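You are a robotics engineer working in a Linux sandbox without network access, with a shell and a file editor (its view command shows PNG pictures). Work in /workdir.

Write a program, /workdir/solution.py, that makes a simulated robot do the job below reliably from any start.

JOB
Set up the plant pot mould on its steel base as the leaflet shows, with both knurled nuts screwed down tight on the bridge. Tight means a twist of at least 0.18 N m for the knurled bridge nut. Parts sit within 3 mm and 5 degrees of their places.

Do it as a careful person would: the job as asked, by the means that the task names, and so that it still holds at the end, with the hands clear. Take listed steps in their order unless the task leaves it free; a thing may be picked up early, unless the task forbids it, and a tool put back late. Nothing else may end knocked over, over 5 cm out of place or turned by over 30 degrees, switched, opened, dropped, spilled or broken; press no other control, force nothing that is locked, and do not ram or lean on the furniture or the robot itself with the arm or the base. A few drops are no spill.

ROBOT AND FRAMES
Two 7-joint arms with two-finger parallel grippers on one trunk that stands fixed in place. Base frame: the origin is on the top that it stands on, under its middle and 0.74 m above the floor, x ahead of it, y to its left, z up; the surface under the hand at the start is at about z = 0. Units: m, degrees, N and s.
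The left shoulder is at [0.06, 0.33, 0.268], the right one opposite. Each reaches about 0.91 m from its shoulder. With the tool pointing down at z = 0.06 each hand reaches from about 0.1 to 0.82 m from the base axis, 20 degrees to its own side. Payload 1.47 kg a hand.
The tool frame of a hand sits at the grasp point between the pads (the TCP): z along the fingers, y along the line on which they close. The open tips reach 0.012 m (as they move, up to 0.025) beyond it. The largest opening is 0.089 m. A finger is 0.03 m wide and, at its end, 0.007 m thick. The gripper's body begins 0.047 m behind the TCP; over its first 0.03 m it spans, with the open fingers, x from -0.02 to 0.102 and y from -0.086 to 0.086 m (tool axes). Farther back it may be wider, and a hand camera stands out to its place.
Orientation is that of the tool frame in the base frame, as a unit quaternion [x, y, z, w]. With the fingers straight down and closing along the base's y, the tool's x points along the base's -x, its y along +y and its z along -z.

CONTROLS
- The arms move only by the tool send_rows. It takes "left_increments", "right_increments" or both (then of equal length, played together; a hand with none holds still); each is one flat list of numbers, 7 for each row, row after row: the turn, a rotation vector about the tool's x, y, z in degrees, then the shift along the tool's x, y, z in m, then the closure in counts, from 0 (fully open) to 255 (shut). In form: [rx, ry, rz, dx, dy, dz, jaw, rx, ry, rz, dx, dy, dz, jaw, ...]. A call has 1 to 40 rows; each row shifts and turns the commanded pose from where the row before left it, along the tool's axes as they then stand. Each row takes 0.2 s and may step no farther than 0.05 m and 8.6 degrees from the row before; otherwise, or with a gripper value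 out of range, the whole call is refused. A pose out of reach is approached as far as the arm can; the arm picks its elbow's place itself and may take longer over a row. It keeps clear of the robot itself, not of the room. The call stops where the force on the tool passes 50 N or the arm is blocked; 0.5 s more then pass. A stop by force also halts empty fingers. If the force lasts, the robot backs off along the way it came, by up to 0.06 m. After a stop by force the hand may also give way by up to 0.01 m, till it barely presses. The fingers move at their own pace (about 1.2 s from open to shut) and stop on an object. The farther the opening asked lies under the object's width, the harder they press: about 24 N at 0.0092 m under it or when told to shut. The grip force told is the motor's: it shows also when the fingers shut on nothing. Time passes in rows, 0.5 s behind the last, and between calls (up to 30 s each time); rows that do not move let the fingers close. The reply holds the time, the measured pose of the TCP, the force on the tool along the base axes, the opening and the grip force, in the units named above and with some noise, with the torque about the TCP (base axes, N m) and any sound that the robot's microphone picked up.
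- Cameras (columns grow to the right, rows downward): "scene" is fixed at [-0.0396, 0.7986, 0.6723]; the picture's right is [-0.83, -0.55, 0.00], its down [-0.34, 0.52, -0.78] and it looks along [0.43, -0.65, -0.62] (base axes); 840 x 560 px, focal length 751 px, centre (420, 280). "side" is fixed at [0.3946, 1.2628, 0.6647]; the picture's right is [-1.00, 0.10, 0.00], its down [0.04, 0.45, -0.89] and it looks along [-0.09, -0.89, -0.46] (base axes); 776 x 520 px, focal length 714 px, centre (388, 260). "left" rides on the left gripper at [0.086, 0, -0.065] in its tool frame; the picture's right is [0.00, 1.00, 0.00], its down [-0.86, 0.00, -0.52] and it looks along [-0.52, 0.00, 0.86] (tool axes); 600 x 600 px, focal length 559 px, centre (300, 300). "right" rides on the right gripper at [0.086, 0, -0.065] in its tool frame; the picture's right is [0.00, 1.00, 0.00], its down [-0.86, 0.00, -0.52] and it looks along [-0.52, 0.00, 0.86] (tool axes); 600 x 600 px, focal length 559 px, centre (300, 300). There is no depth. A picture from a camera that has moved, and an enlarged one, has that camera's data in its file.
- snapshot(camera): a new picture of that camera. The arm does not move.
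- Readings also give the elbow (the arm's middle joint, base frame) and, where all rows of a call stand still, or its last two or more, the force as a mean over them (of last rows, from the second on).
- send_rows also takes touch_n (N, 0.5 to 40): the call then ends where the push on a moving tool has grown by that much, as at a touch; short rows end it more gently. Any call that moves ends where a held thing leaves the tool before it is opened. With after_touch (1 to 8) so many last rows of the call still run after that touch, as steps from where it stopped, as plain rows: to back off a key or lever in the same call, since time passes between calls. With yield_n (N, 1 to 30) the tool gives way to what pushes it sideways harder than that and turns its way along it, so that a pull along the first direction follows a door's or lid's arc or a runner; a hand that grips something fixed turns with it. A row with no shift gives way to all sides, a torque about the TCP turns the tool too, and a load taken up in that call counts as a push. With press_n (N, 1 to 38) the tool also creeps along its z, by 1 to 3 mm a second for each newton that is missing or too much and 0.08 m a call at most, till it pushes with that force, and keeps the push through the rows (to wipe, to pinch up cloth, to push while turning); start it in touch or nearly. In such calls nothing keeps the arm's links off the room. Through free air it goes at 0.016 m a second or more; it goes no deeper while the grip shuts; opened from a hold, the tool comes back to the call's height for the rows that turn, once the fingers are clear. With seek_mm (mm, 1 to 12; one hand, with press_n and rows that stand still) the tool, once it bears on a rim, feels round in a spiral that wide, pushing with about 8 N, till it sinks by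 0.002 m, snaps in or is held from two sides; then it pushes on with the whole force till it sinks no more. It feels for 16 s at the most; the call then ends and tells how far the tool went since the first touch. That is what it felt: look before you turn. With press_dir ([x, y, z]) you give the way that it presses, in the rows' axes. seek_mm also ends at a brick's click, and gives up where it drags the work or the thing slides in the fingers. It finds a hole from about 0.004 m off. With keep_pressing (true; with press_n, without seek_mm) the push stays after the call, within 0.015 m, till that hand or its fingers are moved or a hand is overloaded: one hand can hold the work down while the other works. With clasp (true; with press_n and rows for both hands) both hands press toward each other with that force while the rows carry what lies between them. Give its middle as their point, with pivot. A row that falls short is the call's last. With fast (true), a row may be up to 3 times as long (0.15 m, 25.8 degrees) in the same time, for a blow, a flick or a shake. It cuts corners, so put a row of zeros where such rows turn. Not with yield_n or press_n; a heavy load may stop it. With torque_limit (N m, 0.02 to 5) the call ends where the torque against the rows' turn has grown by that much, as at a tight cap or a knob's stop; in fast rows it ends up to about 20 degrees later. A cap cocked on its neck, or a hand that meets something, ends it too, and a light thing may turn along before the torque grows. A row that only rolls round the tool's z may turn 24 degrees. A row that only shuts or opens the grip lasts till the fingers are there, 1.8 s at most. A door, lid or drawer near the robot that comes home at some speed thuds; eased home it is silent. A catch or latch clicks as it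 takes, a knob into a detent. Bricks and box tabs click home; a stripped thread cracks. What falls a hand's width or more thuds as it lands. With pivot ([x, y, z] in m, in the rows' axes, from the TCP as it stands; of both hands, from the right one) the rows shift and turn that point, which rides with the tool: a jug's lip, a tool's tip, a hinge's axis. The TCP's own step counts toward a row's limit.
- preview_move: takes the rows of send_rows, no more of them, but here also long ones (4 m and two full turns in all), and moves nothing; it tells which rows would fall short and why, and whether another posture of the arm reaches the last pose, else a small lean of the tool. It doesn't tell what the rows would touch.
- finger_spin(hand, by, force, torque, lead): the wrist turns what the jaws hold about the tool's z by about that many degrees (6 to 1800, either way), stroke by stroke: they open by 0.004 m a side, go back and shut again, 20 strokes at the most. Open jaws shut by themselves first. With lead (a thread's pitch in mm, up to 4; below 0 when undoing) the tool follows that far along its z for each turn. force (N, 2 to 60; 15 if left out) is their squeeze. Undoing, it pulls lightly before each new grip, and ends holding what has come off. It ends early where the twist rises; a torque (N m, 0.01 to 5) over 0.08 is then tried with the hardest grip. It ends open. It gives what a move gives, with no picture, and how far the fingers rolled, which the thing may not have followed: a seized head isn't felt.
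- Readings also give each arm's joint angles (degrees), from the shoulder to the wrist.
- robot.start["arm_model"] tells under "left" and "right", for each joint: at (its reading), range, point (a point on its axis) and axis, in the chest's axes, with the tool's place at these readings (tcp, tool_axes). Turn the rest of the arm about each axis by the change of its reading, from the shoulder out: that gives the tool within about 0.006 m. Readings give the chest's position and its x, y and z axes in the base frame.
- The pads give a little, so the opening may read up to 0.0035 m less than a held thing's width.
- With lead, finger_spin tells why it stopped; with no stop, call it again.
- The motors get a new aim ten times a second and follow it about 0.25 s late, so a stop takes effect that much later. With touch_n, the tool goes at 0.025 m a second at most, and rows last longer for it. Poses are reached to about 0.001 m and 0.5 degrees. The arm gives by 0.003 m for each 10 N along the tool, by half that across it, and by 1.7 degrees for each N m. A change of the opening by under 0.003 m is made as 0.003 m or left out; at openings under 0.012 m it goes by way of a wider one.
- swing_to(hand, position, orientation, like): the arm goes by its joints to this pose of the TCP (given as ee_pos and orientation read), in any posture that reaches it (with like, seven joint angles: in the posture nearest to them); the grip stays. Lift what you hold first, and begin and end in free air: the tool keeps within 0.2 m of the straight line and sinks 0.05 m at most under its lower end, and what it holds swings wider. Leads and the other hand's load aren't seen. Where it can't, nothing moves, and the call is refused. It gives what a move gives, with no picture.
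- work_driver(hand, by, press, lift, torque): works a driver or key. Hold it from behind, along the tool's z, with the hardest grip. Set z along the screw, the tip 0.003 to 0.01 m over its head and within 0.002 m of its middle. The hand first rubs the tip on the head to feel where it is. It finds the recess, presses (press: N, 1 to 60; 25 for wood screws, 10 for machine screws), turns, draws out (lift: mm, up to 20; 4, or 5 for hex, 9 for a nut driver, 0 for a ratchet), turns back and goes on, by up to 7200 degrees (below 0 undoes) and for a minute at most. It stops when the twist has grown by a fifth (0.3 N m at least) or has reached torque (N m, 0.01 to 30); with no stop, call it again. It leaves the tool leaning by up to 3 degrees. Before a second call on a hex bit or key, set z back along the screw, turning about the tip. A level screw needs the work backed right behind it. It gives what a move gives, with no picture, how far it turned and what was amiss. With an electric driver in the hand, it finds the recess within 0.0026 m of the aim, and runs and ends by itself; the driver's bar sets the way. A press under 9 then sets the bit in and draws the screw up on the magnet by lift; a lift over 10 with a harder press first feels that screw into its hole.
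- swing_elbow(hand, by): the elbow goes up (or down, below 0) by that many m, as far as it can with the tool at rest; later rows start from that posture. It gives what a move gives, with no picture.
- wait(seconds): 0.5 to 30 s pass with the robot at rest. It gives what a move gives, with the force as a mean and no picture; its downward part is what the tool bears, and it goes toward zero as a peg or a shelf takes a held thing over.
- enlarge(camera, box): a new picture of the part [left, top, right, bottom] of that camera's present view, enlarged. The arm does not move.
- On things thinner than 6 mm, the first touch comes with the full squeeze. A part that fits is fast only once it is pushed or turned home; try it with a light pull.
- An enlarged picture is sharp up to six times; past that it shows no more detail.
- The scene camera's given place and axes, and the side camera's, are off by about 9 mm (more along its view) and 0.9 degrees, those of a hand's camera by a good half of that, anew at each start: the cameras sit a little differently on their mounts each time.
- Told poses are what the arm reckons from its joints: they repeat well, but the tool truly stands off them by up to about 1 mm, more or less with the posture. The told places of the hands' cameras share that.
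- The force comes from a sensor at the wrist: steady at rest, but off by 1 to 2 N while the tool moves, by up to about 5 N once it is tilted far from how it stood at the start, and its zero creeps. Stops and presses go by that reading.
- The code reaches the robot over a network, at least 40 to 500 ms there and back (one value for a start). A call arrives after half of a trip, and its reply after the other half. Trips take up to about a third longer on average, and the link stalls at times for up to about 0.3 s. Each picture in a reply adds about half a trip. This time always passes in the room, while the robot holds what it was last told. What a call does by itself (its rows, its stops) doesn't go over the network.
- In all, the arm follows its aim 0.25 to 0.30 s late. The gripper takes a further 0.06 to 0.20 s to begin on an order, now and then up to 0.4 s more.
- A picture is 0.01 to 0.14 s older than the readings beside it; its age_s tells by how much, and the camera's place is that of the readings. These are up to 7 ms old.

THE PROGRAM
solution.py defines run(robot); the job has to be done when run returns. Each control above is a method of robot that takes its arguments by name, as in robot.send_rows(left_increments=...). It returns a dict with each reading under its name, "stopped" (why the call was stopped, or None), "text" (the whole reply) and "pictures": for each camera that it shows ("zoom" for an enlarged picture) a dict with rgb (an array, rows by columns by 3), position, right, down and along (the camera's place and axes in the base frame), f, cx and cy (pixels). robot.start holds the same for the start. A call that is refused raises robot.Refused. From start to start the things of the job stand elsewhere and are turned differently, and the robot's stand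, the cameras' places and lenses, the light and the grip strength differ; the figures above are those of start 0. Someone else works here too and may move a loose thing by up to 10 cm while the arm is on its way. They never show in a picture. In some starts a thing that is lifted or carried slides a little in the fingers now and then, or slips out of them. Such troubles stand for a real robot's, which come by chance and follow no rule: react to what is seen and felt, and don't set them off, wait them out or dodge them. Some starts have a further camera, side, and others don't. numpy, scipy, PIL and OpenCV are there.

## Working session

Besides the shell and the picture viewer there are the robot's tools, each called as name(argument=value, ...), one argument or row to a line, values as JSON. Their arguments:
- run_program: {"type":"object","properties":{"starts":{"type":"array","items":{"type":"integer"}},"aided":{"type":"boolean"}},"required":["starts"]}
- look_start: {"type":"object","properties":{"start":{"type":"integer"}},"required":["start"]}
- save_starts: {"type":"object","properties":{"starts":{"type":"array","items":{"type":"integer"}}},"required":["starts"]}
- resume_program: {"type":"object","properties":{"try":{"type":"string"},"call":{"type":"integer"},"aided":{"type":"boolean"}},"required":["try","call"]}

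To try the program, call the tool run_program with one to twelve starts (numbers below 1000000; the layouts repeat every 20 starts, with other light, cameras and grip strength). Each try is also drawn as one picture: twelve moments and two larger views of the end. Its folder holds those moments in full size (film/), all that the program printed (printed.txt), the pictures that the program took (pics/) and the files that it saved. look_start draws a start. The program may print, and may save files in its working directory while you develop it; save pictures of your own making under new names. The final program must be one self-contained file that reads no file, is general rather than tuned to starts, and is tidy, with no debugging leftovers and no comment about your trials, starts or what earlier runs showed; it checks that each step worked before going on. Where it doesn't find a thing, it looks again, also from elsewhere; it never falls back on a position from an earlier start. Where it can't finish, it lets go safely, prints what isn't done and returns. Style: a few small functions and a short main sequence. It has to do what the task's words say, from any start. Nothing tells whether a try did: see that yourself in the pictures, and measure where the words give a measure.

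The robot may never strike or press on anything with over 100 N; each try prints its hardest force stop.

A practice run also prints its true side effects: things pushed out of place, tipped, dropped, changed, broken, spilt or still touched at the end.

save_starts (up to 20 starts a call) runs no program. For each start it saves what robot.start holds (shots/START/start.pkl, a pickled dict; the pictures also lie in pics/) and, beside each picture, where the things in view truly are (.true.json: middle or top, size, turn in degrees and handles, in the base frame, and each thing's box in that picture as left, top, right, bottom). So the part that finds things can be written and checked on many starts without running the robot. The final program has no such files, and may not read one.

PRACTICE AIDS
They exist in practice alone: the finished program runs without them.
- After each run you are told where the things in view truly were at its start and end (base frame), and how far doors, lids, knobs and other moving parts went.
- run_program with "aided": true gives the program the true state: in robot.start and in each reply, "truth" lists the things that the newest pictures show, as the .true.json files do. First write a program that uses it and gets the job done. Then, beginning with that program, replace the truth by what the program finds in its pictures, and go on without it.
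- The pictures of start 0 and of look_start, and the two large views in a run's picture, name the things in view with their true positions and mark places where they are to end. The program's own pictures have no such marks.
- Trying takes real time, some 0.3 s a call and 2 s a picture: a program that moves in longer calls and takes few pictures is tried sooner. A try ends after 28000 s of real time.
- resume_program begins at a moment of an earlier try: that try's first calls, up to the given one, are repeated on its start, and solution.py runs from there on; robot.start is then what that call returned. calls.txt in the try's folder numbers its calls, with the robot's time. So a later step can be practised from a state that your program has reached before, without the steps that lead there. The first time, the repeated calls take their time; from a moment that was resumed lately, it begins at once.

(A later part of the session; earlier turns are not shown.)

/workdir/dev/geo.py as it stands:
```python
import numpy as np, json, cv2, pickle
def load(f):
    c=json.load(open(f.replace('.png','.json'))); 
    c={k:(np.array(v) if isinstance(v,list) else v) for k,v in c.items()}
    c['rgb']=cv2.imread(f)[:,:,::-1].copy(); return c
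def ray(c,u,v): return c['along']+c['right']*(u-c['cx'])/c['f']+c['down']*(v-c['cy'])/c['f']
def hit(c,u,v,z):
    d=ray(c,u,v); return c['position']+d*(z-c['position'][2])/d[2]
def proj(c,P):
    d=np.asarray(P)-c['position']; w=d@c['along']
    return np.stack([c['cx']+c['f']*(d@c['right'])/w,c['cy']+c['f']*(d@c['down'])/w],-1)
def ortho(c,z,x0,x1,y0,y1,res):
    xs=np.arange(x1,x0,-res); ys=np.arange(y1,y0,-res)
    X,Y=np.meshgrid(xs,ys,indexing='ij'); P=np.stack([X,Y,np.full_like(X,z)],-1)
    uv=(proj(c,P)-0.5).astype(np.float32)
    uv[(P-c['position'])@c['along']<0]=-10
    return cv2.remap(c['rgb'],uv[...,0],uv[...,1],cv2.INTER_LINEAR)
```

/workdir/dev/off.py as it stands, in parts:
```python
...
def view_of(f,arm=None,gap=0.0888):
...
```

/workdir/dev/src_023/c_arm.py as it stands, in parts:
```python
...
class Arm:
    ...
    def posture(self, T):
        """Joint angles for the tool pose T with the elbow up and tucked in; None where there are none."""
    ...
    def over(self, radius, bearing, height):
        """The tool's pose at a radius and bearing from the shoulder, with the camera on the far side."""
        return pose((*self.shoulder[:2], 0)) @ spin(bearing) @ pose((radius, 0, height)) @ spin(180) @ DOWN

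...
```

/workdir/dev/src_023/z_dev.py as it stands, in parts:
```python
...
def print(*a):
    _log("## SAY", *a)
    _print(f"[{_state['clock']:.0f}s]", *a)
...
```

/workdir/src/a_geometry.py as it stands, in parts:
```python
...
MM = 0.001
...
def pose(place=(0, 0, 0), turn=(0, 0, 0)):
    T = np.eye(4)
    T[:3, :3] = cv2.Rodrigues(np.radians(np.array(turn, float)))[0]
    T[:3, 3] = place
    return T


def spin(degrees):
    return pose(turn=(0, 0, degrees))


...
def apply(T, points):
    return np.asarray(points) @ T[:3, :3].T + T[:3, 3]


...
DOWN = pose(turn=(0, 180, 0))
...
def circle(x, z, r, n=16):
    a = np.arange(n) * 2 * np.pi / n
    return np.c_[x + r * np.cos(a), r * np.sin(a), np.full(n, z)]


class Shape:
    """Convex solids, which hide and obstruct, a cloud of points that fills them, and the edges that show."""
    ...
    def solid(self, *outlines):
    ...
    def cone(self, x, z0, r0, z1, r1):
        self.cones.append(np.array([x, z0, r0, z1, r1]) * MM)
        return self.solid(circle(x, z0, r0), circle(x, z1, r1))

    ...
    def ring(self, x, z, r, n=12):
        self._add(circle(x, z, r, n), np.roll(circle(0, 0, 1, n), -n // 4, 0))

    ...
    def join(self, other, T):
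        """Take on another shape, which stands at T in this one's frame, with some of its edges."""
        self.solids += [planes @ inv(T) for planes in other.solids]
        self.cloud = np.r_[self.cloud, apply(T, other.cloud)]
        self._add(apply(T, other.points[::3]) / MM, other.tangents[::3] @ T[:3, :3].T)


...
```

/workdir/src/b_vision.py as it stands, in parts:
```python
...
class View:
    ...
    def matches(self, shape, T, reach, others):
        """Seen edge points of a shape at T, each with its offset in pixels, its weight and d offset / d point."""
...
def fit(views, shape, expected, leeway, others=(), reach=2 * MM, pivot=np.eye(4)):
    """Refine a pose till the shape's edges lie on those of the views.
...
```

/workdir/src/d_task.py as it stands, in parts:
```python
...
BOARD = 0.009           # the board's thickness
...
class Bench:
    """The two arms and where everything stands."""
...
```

```bash
cd /workdir/dev && cat > t23.py <<'E'
from off import *
FL=pose((0,0,0.014),(180,0,0))
sets={'up1':('027_start12',(46,47,48),(0.373,-0.056)),'up2':('027_start12',(52,53,54),(0.397,-0.213)),'up1far':('027_start12',(43,44,45),(0.373,-0.056)),'flip':('024_start14',(5,6,7),(0.460,0.0305)),
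 'flip9':('024_start14',(9,),(0.4607,0.0312)),'up48':('023_start12',(48,),(0.374,-0.0565)),'up55':('023_start12',(55,),(0.3976,-0.2127))}
def model(zl,zu,nc,nh,r=14):
    s=Shape().cone(0,zl,r,zu,r).solid(circle(0,0,5.5),circle(0,zl,r-.5)).solid(circle(0,zu,r-.5),circle(0,14,12.8))
    for z,rr,n in ((zl,r,32),(zu,r,32),(14,12.8,nc),(13.3,4.3,nh),(0.7,4.3,nh)): s.ring(0,z,rr,n)
    return s
V={k:[view_of(f'/workdir/runs/{r}/v{n:03d}.pkl') for n in ns] for k,(r,ns,xy) in sets.items()}
for par in ((2.6,12.4,16,16),(3,12.6,16,16),(3,12.6,16,24),(3,12.6,24,32),(3,13,16,24)):
  m=model(*par); print(par)
  for k,(r,ns,xy) in sets.items():
    views=V[k]; out=[]
    for lee in ([3,3,3,5,5,1],[3,3,.2,.5,.5,1]):
      for S in (np.eye(4),FL):
        T,sh=fit(views,m,pose((*xy,BOARD))@S,lee,reach=3*MM)
        w=np.concatenate([v.matches(m,T,MM,[])[2] for v in views])
        out.append('%.2f w%.2f z%5.1f'%(sh,w.mean(),apply(T,(0,0,0.007))[2]*1000-7))
    print('  %-7s'%k,' | '.join(out))
E
python3 t23.py
```

```text
(2.6, 12.4, 16, 16)
  up1     0.72 w0.53 z  9.3 | 0.81 w0.59 z 10.2 | 0.74 w0.52 z  9.1 | 0.59 w0.39 z  9.1
  up2     0.71 w0.49 z  9.3 | 0.82 w0.60 z 10.2 | 0.71 w0.48 z  9.1 | 0.58 w0.37 z  9.1
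  up1far  0.56 w0.41 z  8.6 | 0.67 w0.49 z  9.5 | 0.54 w0.39 z  9.0 | 0.69 w0.47 z  9.0
  flip    0.56 w0.42 z  7.5 | 0.73 w0.55 z  8.3 | 0.34 w0.26 z  8.9 | 0.66 w0.47 z  8.9
  flip9   0.76 w0.56 z  8.1 | 0.89 w0.66 z  9.1 | 0.70 w0.51 z  9.0 | 0.80 w0.66 z  9.0
  up48    0.72 w0.59 z  9.6 | 0.82 w0.65 z 10.6 | 0.61 w0.54 z  9.0 | 0.56 w0.44 z  9.0
  up55    0.74 w0.59 z  9.8 | 0.82 w0.67 z 10.9 | 0.65 w0.56 z  9.0 | 0.63 w0.46 z  9.0
(3, 12.6, 16, 16)
  up1     0.73 w0.56 z  9.1 | 0.82 w0.62 z 10.6 | 0.72 w0.55 z  9.0 | 0.42 w0.34 z  9.1
  up2     0.67 w0.51 z  9.0 | 0.83 w0.61 z 10.5 | 0.70 w0.51 z  9.0 | 0.45 w0.31 z  9.1
  up1far  0.55 w0.40 z  8.4 | 0.68 w0.50 z  9.9 | 0.52 w0.38 z  9.0 | 0.67 w0.43 z  9.0
  flip    0.53 w0.41 z  7.2 | 0.74 w0.55 z  8.6 | 0.32 w0.24 z  8.9 | 0.70 w0.51 z  8.9
  flip9   0.75 w0.60 z  8.2 | 0.91 w0.69 z  9.6 | 0.73 w0.53 z  9.0 | 0.81 w0.63 z  9.0
  up48    0.78 w0.63 z  9.8 | 0.84 w0.68 z 11.2 | 0.66 w0.57 z  9.0 | 0.49 w0.39 z  9.0
  up55    0.75 w0.63 z  9.8 | 0.89 w0.70 z 11.2 | 0.69 w0.58 z  9.0 | 0.52 w0.39 z  9.0
(3, 12.6, 16, 24)
  up1     0.73 w0.56 z  9.1 | 0.82 w0.62 z 10.6 | 0.72 w0.55 z  9.0 | 0.42 w0.34 z  9.1
  up2     0.67 w0.51 z  9.0 | 0.83 w0.61 z 10.5 | 0.70 w0.51 z  9.0 | 0.45 w0.31 z  9.1
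  up1far  0.55 w0.40 z  8.4 | 0.68 w0.50 z  9.9 | 0.52 w0.38 z  9.0 | 0.67 w0.43 z  9.0
  flip    0.53 w0.41 z  7.2 | 0.74 w0.55 z  8.6 | 0.32 w0.24 z  8.9 | 0.70 w0.51 z  8.9
  flip9   0.75 w0.60 z  8.2 | 0.91 w0.69 z  9.6 | 0.73 w0.53 z  9.0 | 0.81 w0.63 z  9.0
  up48    0.78 w0.63 z  9.8 | 0.84 w0.68 z 11.2 | 0.66 w0.57 z  9.0 | 0.49 w0.39 z  9.0
  up55    0.75 w0.63 z  9.8 | 0.89 w0.70 z 11.2 | 0.69 w0.58 z  9.0 | 0.52 w0.39 z  9.0
(3, 12.6, 24, 32)
  up1     0.70 w0.53 z  9.1 | 0.84 w0.62 z 10.6 | 0.70 w0.53 z  9.0 | 0.46 w0.35 z  9.1
  up2     0.65 w0.48 z  9.1 | 0.83 w0.61 z 10.5 | 0.64 w0.48 z  9.0 | 0.47 w0.31 z  9.1
  up1far  0.53 w0.39 z  8.5 | 0.68 w0.50 z  9.9 | 0.49 w0.36 z  9.0 | 0.67 w0.43 z  9.0
  flip    0.48 w0.37 z  7.2 | 0.74 w0.55 z  8.6 | 0.33 w0.24 z  8.9 | 0.70 w0.51 z  8.9
  flip9   0.71 w0.58 z  8.3 | 0.91 w0.69 z  9.6 | 0.69 w0.50 z  9.0 | 0.79 w0.62 z  9.0
  up48    0.74 w0.63 z  9.8 | 0.86 w0.67 z 11.3 | 0.64 w0.56 z  9.0 | 0.46 w0.40 z  9.0
  up55    0.74 w0.63 z  9.8 | 0.89 w0.69 z 11.3 | 0.68 w0.57 z  9.0 | 0.53 w0.38 z  9.0
(3, 13, 16, 24)
  up1     0.68 w0.49 z  8.8 | 0.79 w0.57 z 10.6 | 0.69 w0.49 z  9.0 | 0.41 w0.33 z  9.1
  up2     0.63 w0.46 z  8.8 | 0.84 w0.57 z 10.6 | 0.62 w0.45 z  9.0 | 0.44 w0.30 z  9.1
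  up1far  0.54 w0.40 z  8.0 | 0.67 w0.49 z  9.8 | 0.46 w0.33 z  9.0 | 0.64 w0.42 z  9.0
  flip    0.55 w0.42 z  6.9 | 0.72 w0.55 z  8.8 | 0.29 w0.22 z  8.9 | 0.70 w0.54 z  9.0
  flip9   0.69 w0.50 z  7.7 | 0.89 w0.63 z  9.2 | 0.60 w0.43 z  9.0 | 0.76 w0.66 z  9.0
  up48    0.70 w0.63 z  9.4 | 0.77 w0.60 z 10.6 | 0.70 w0.62 z  9.0 | 0.56 w0.44 z  9.0
  up55    0.74 w0.61 z  9.5 | 0.85 w0.65 z 11.1 | 0.74 w0.62 z  9.0 | 0.54 w0.46 z  9.0
```

```bash
cd /workdir/dev && sed -i 's/(13.3,4.3,nh),(0.7,4.3,nh))/(13.3,4.3,nh),(0.7,4.3,nh),(14,5,nh),(0,5,nh))/; s/^for par in .*/for par in ((3,12.6,16,16),(3,12.6,16,32),(3,12.8,12,24)):/' t23.py && python3 t23.py; cd ../runs; for f in 01[2-6]_*/log.txt 023*/log.txt; do grep -A14 "## take nut" $f | grep "#  hold" | awk '{print}' | sed 's/.*nut \[\(.*\)\] in tool.*/\1/' | awk '{printf "%s ", $3}'; echo $f; done
```

```text
(3, 12.6, 16, 16)
  up1     0.67 w0.50 z  9.2 | 0.78 w0.56 z 10.4 | 0.68 w0.50 z  9.1 | 0.47 w0.34 z  9.2
  up2     0.64 w0.46 z  9.2 | 0.78 w0.54 z 10.4 | 0.64 w0.45 z  9.0 | 0.48 w0.30 z  9.2
  up1far  0.45 w0.35 z  8.5 | 0.61 w0.44 z 10.1 | 0.46 w0.33 z  9.0 | 0.55 w0.36 z  9.1
  flip    0.45 w0.36 z  7.1 | 0.66 w0.50 z  8.8 | 0.35 w0.26 z  9.0 | 0.64 w0.47 z  9.0
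  flip9   0.69 w0.57 z  8.2 | 0.86 w0.73 z  9.9 | 0.64 w0.49 z  9.0 | 0.80 w0.67 z  9.0
  up48    0.79 w0.65 z  9.8 | 0.67 w0.53 z 11.1 | 0.70 w0.60 z  9.0 | 0.49 w0.33 z  9.0
  up55    0.75 w0.65 z  9.8 | 0.71 w0.59 z 11.2 | 0.70 w0.62 z  9.0 | 0.48 w0.33 z  9.0
(3, 12.6, 16, 32)
  up1     0.64 w0.47 z  9.3 | 0.76 w0.53 z 10.3 | 0.64 w0.47 z  9.1 | 0.51 w0.35 z  9.2
  up2     0.64 w0.43 z  9.3 | 0.74 w0.51 z 10.3 | 0.59 w0.42 z  9.1 | 0.51 w0.31 z  9.3
  up1far  0.40 w0.31 z  8.8 | 0.57 w0.41 z 10.2 | 0.41 w0.29 z  9.0 | 0.46 w0.30 z  9.1
  flip    0.44 w0.31 z  7.2 | 0.60 w0.47 z  8.9 | 0.35 w0.26 z  9.0 | 0.60 w0.44 z  9.0
  flip9   0.62 w0.53 z  8.2 | 0.86 w0.74 z  9.8 | 0.58 w0.46 z  9.0 | 0.80 w0.70 z  9.0
  up48    0.77 w0.67 z  9.8 | 0.57 w0.50 z 10.1 | 0.74 w0.62 z  9.0 | 0.41 w0.32 z  9.0
  up55    0.77 w0.68 z  9.7 | 0.58 w0.50 z 10.1 | 0.72 w0.65 z  9.0 | 0.39 w0.32 z  9.0
(3, 12.8, 12, 24)
  up1     0.65 w0.47 z  9.1 | 0.77 w0.52 z 10.4 | 0.64 w0.47 z  9.0 | 0.50 w0.33 z  9.2
  up2     0.60 w0.44 z  9.1 | 0.74 w0.51 z 10.4 | 0.60 w0.43 z  9.0 | 0.50 w0.30 z  9.2
  up1far  0.44 w0.33 z  8.3 | 0.59 w0.42 z 10.1 | 0.44 w0.31 z  9.0 | 0.47 w0.32 z  9.1
  flip    0.46 w0.34 z  7.0 | 0.62 w0.49 z  8.9 | 0.34 w0.25 z  9.0 | 0.62 w0.46 z  9.0
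  flip9   0.64 w0.53 z  8.0 | 0.81 w0.72 z  9.6 | 0.65 w0.43 z  9.0 | 0.77 w0.69 z  9.0
  up48    0.79 w0.67 z  9.6 | 0.60 w0.45 z 10.5 | 0.73 w0.66 z  9.0 | 0.41 w0.28 z  9.0
  up55    0.80 w0.71 z  9.6 | 0.52 w0.44 z 10.6 | 0.75 w0.69 z  9.0 | 0.44 w0.34 z  9.0
012_start19/log.txt
012_start3/log.txt
013_start19/log.txt
014_start19/log.txt
-0.1 015_start16/log.txt
015_start18/log.txt
015_start4/log.txt
015_start9/log.txt
-0.1 -0.1 016_start16/log.txt
-0. -0.7 016_start18/log.txt
-0.6 -0. -0.1 016_start4/log.txt
-0. 0.5 016_start9/log.txt
0.3 -0.1 023_start12/log.txt
0.6 -0.5 023_start13/log.txt
-0.2 -1.6 023_start14/log.txt
-0.1 -0.1 023_start15/log.txt
-0.1 2.5 023_start17/log.txt
0.1 0.1 -0.1 -0.1 -0.1 023_start38/log.txt
```

```bash
cd /workdir/runs; for f in 0*/log.txt; do awk -v f=$f '/## take/{take=$0; getline; first=$0} /isn.t in the fingers/{print f; print "   ", substr(take,1,60); print "   ", substr(first,1,75); print "   ", substr(p3,1,260); print "   ", substr(p2,1,75)} {p3=p2; p2=p1; p1=$0}' $f; done | cut -c1-270 | head -70; grep -c "## take" 01[2-6]_*/log.txt 023*/log.txt | tr '\n' ' '
```

```text
015_start9/log.txt
    [312s 504r] ## take half left
    [314s 508r]   left at [280.6 306.3  65.9] yaw 19.7 tilt [-0.04  0.23] F [-0
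    [316s 510r]   left at [280.6 306.1 154.2] yaw 19.8 tilt [ 0.04 -0.23] F [-0.1  0.1  0.1] gap 25.6 J7 -152 ['stopped in row 5 (left hand): the held thing left the tool; the commanded pose is now the measured one']
    [317s 512r]   left at [280.7 306.1 154.1] yaw 19.8 tilt [ 0.04 -0.23] F [ 0
015_start9/log.txt
    [558s 841r] ## take bridge left
    [560s 843r]   left at [429.3 116.   44.3] yaw 90.2 tilt [ 0.   -0.32] F [ 0
    [602s 901r]   left at [366.5 539.3 330.8] yaw -145.0 tilt [-0.37 -0.36] F [ 0.   0.3 -0.1] gap 0.0 J7 0 ['heard: thud', 'stopped (left hand): the held thing left the tool; the commanded pose is now the measured one']
    [604s 902r]   left at [366.4 539.4 330.9] yaw -145.1 tilt [-0.37 -0.36] F [
016_start9/log.txt
    [306s 524r] ## take half right
    [308s 530r]   right at [277.  -73.6  65.5] yaw -14.8 tilt [0.01 0.11] F [-0
    [313s 543r]   right at [276.9 -73.8 152.9] yaw -14.8 tilt [0.03 0.23] F [ 0.1 -0.6 -0.5] gap 20.5 J [11, -25, 38, 150, 20, 53, -131] ['stopped in row 5 (right hand): the held thing left the tool; the commanded pose is now the measured one']
    [314s 545r]   right at [277.  -73.7 152.8] yaw -14.8 tilt [0.03 0.23] F [-0
023_start14/log.txt
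    [282s 350r] ## take half right
    [283s 352r]   right at [277.3 -73.5  65.2] yaw -14.9 tilt [0.04 0.34] F [-0
    [287s 357r]   right at [277.6 -73.3 201.9] yaw -14.9 tilt [0.14 0.21] F [ 0.6 -0.2 -0.1] gap 34.1 J [12, -30, 34, 144, 18, 62, -131] ['heard: thud', 'stopped in row 7 (right hand): the held thing left the tool; the commanded pose is now the measured one']
    [289s 357r]   right at [277.3 -72.9 202. ] yaw -15.1 tilt [0.05 0.34] F [0.
023_start14/log.txt
    [515s 573r] ## take bridge left
    [517s 575r]   left at [428.  116.7  44.5] yaw 89.6 tilt [0.   0.49] F [-0.3
    [518s 576r]   left at [428.4 116.2 116.4] yaw 89.6 tilt [0.   0.49] F [-0.2  0.  -0.4] gap 0.0 J [28, 2, 2, 135, 0, 44, -61] ['stopped in row 5 (left hand): the held thing left the tool; the commanded pose is now the measured one']
    [519s 577r]   left at [428.4 116.  116.2] yaw 89.6 tilt [0.   0.49] F [-0.1
023_start14/log.txt
    [892s 930r] ## take nut right
    [893s 931r]   right at [485.9  57.   36. ] yaw -29.8 tilt [-0.28 -0.16] F [
    [895s 934r]   right at [485.2  57.  172.8] yaw -29.8 tilt [-0.31 -0.27] F [-0.6 -0.2  0.1] gap 0.0 J [39, 23, 4, 96, -2, 61, -106] ['heard: thud', 'stopped in row 7 (right hand): the held thing left the tool; the commanded pose is now the measured one']
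    [896s 934r]   right at [485.2  57.  172.7] yaw -29.8 tilt [-0.17 -0.19] F [
023_start14/log.txt
    [1356s 1343r] ## take nut left
    [1357s 1344r]   left at [514.8  92.7  36.4] yaw 0.0 tilt [-0.34 -0.23] F [-
    [1386s 1375r]   left at [445.5  29.2  98.8] yaw 0.2 tilt [  0.32 -40.24] F [-0.9 -0.2  0.9] gap 0.0 J [27, 8, 16, 138, -86, 28, -60] ['stopped in row 4 (left hand): the held thing left the tool; the commanded pose is now the measured one']
    [1388s 1376r]   left at [445.6  29.2  98.8] yaw 0.2 tilt [  0.32 -40.24] F 
023_start17/log.txt
    [173s 206r] ## take half left
    [176s 208r]   left at [280.9 307.   65.8] yaw -160.8 tilt [ 0.58 -0.02] F [
    [178s 210r]   left at [280.7 306.3 176.8] yaw -160.8 tilt [0.34 0.06] F [-0.1  0.  -0.6] gap 26.7 J [5, -52, 2, 166, 1, 66, 25] ['stopped in row 6 (left hand): the held thing left the tool; the commanded pose is now the measured one']
    [180s 211r]   left at [281.1 306.2 177. ] yaw -160.8 tilt [0.43 0.19] F [ 0
023_start17/log.txt
    [311s 349r] ## take half left
    [313s 351r]   left at [276.3 -73.3  66.2] yaw 165.1 tilt [-0.08  0.24] F [-
    [315s 353r]   left at [276.8 -72.8 163. ] yaw 165.1 tilt [-0.21  0.14] F [-0.3 -0.3  0.2] gap 25.9 J [58, 2, 4, 126, 0, 52, 47] ['stopped in row 6 (left hand): the held thing left the tool; the commanded pose is now the measured one']
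    [317s 354r]   left at [276.7 -72.9 163.3] yaw 164.9 tilt [-0.08  0.24] F [0
012_start19/log.txt:0 012_start3/log.txt:0 013_start19/log.txt:0 014_start19/log.txt:0 015_start16/log.txt:11 015_start18/log.txt:0 015_start4/log.txt:0 015_start9/log.txt:6 016_start16/log.txt:7 016_start18/log.txt:7 016_start4/log.txt:8 016_start9/log.txt:8 023_start12/log.txt:7 023_start13/log.txt:7 023_start14/log.txt:10 023_start15/log.txt:7 023_start17/log.txt:9 023_start38/log.txt:10 
```

```bash
cd /workdir/dev && cat > t24.py <<'E'
from off import *
st=pickle.load(open('/workdir/shots/0/start.pkl','rb'))
class R: start=st
b=Bench(R)
for arm in b.arms[:1]:
  for r in (0.3,0.4,0.5,0.6):
    for z in (0.04,0.2):
      for name,az in (('out',0),('out45',45),('side',90),('in',180)):
        row=[]
        for tilt in (35,45,55):
            T0=arm.over(r,-40,z)
            T=pose(T0[:3,3])@spin(-40+az)@pose(turn=(0,-tilt,0))@spin(180)@DOWN
            j=arm.posture(T)
            row.append(str(None if j is None else j.round().astype(int).tolist()).ljust(38))
        print(r,z,name.ljust(6),*row)
E
python3 t24.py
```

```text
0.3 0.04 out    None                                   None                                   [40, 54, 0, 176, 0, -105, 0]          
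0.3 0.04 out45  [49, -9, 0, 168, -92, 28, 140]         [59, -6, 0, 168, -97, 40, 154]         [70, 0, 0, 168, -97, 53, 166]         
0.3 0.04 side   [59, 2, 0, 154, -47, 48, 148]          [65, 8, 0, 149, -50, 57, 156]          [70, 16, 0, 144, -50, 67, 161]        
0.3 0.04 in     None                                   None                                   None                                  
0.3 0.2 out    None                                   None                                   None                                  
0.3 0.2 out45  [59, -48, 0, 168, -41, 51, 87]         [65, -49, 0, 171, -54, 55, 102]        [73, -46, 0, 172, -65, 62, 116]       
0.3 0.2 side   [63, -23, 0, 147, -33, 74, 128]        [69, -17, 0, 145, -39, 80, 136]        [74, -10, 0, 143, -43, 87, 142]       
0.3 0.2 in     None                                   None                                   None                                  
0.4 0.04 out    [40, 13, 0, 167, 0, -35, 0]            [40, 25, 0, 168, 0, -58, 0]            [40, 39, 0, 166, 0, -79, 0]           
0.4 0.04 out45  [46, 6, 0, 150, -89, 26, 135]          [53, 8, 0, 151, -99, 37, 149]          [60, 11, 0, 152, -103, 49, 160]       
0.4 0.04 side   [55, 15, 0, 135, -46, 50, 142]         [60, 20, 0, 131, -51, 59, 149]         [64, 26, 0, 127, -53, 69, 154]        
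0.4 0.04 in     None                                   None                                   None                                  
0.4 0.2 out    [40, -30, 0, 165, 0, 9, 0]             [40, -29, 0, 172, 0, -9, 0]            [40, -21, 0, 177, 0, -31, 0]          
0.4 0.2 out45  [51, -23, 0, 152, -48, 40, 90]         [54, -23, 0, 154, -64, 42, 107]        [60, -21, 0, 156, -78, 49, 122]       
0.4 0.2 side   [57, -4, 0, 130, -36, 70, 125]         [62, 0, 0, 128, -42, 77, 132]          [66, 5, 0, 126, -48, 84, 137]         
0.4 0.2 in     None                                   None                                   None                                  
0.5 0.04 out    [40, 22, 0, 148, 0, -24, 0]            [40, 28, 0, 150, 0, -44, 0]            [40, 37, 0, 150, 0, -62, 0]           
0.5 0.04 out45  [45, 19, 0, 132, -80, 26, 123]         [49, 20, 0, 133, -95, 35, 140]         [54, 23, 0, 134, -102, 46, 151]       
0.5 0.04 side   [52, 29, 0, 114, -43, 55, 134]         [56, 33, 0, 110, -49, 63, 140]         [60, 38, 0, 106, -54, 72, 145]        
0.5 0.04 in     None                                   None                                   None                                  
0.5 0.2 out    [40, -8, 0, 147, 0, 6, 0]              [40, -6, 0, 153, 0, -12, 0]            [40, -1, 0, 158, 0, -31, 0]           
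0.5 0.2 out45  [48, -3, 0, 133, -49, 37, 89]          [50, -3, 0, 136, -67, 39, 106]         [54, -2, 0, 137, -82, 45, 122]        
0.5 0.2 side   [54, 13, 0, 109, -36, 71, 120]         [58, 17, 0, 107, -44, 78, 126]         [61, 21, 0, 105, -50, 84, 131]        
0.5 0.2 in     None                                   None                                   None                                  
0.6 0.04 out    [40, 32, 0, 127, 0, -14, 0]            [40, 36, 0, 130, 0, -31, 0]            [40, 42, 0, 131, 0, -48, 0]           
0.6 0.04 out45  [44, 32, 0, 112, -68, 28, 109]         [47, 33, 0, 113, -86, 34, 127]         [51, 34, 0, 114, -98, 43, 141]        
0.6 0.04 side   [51, 44, 0, 88, -40, 62, 125]          [54, 48, 0, 84, -47, 70, 130]          [57, 54, 0, 79, -53, 78, 134]         
0.6 0.04 in     None                                   None                                   None                                  
0.6 0.2 out    [40, 10, 0, 126, 0, 10, 0]             [40, 10, 0, 133, 0, -8, 0]             [40, 14, 0, 137, 0, -26, 0]           
0.6 0.2 out45  [47, 14, 0, 112, -45, 39, 84]          [48, 14, 0, 115, -63, 39, 101]         [51, 14, 0, 117, -80, 44, 116]        
0.6 0.2 side   [52, 32, 0, 82, -35, 77, 114]          [56, 35, 0, 81, -43, 82, 119]          [58, 39, 0, 78, -51, 88, 123]         
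0.6 0.2 in     None                                   None                                   None                                  
```

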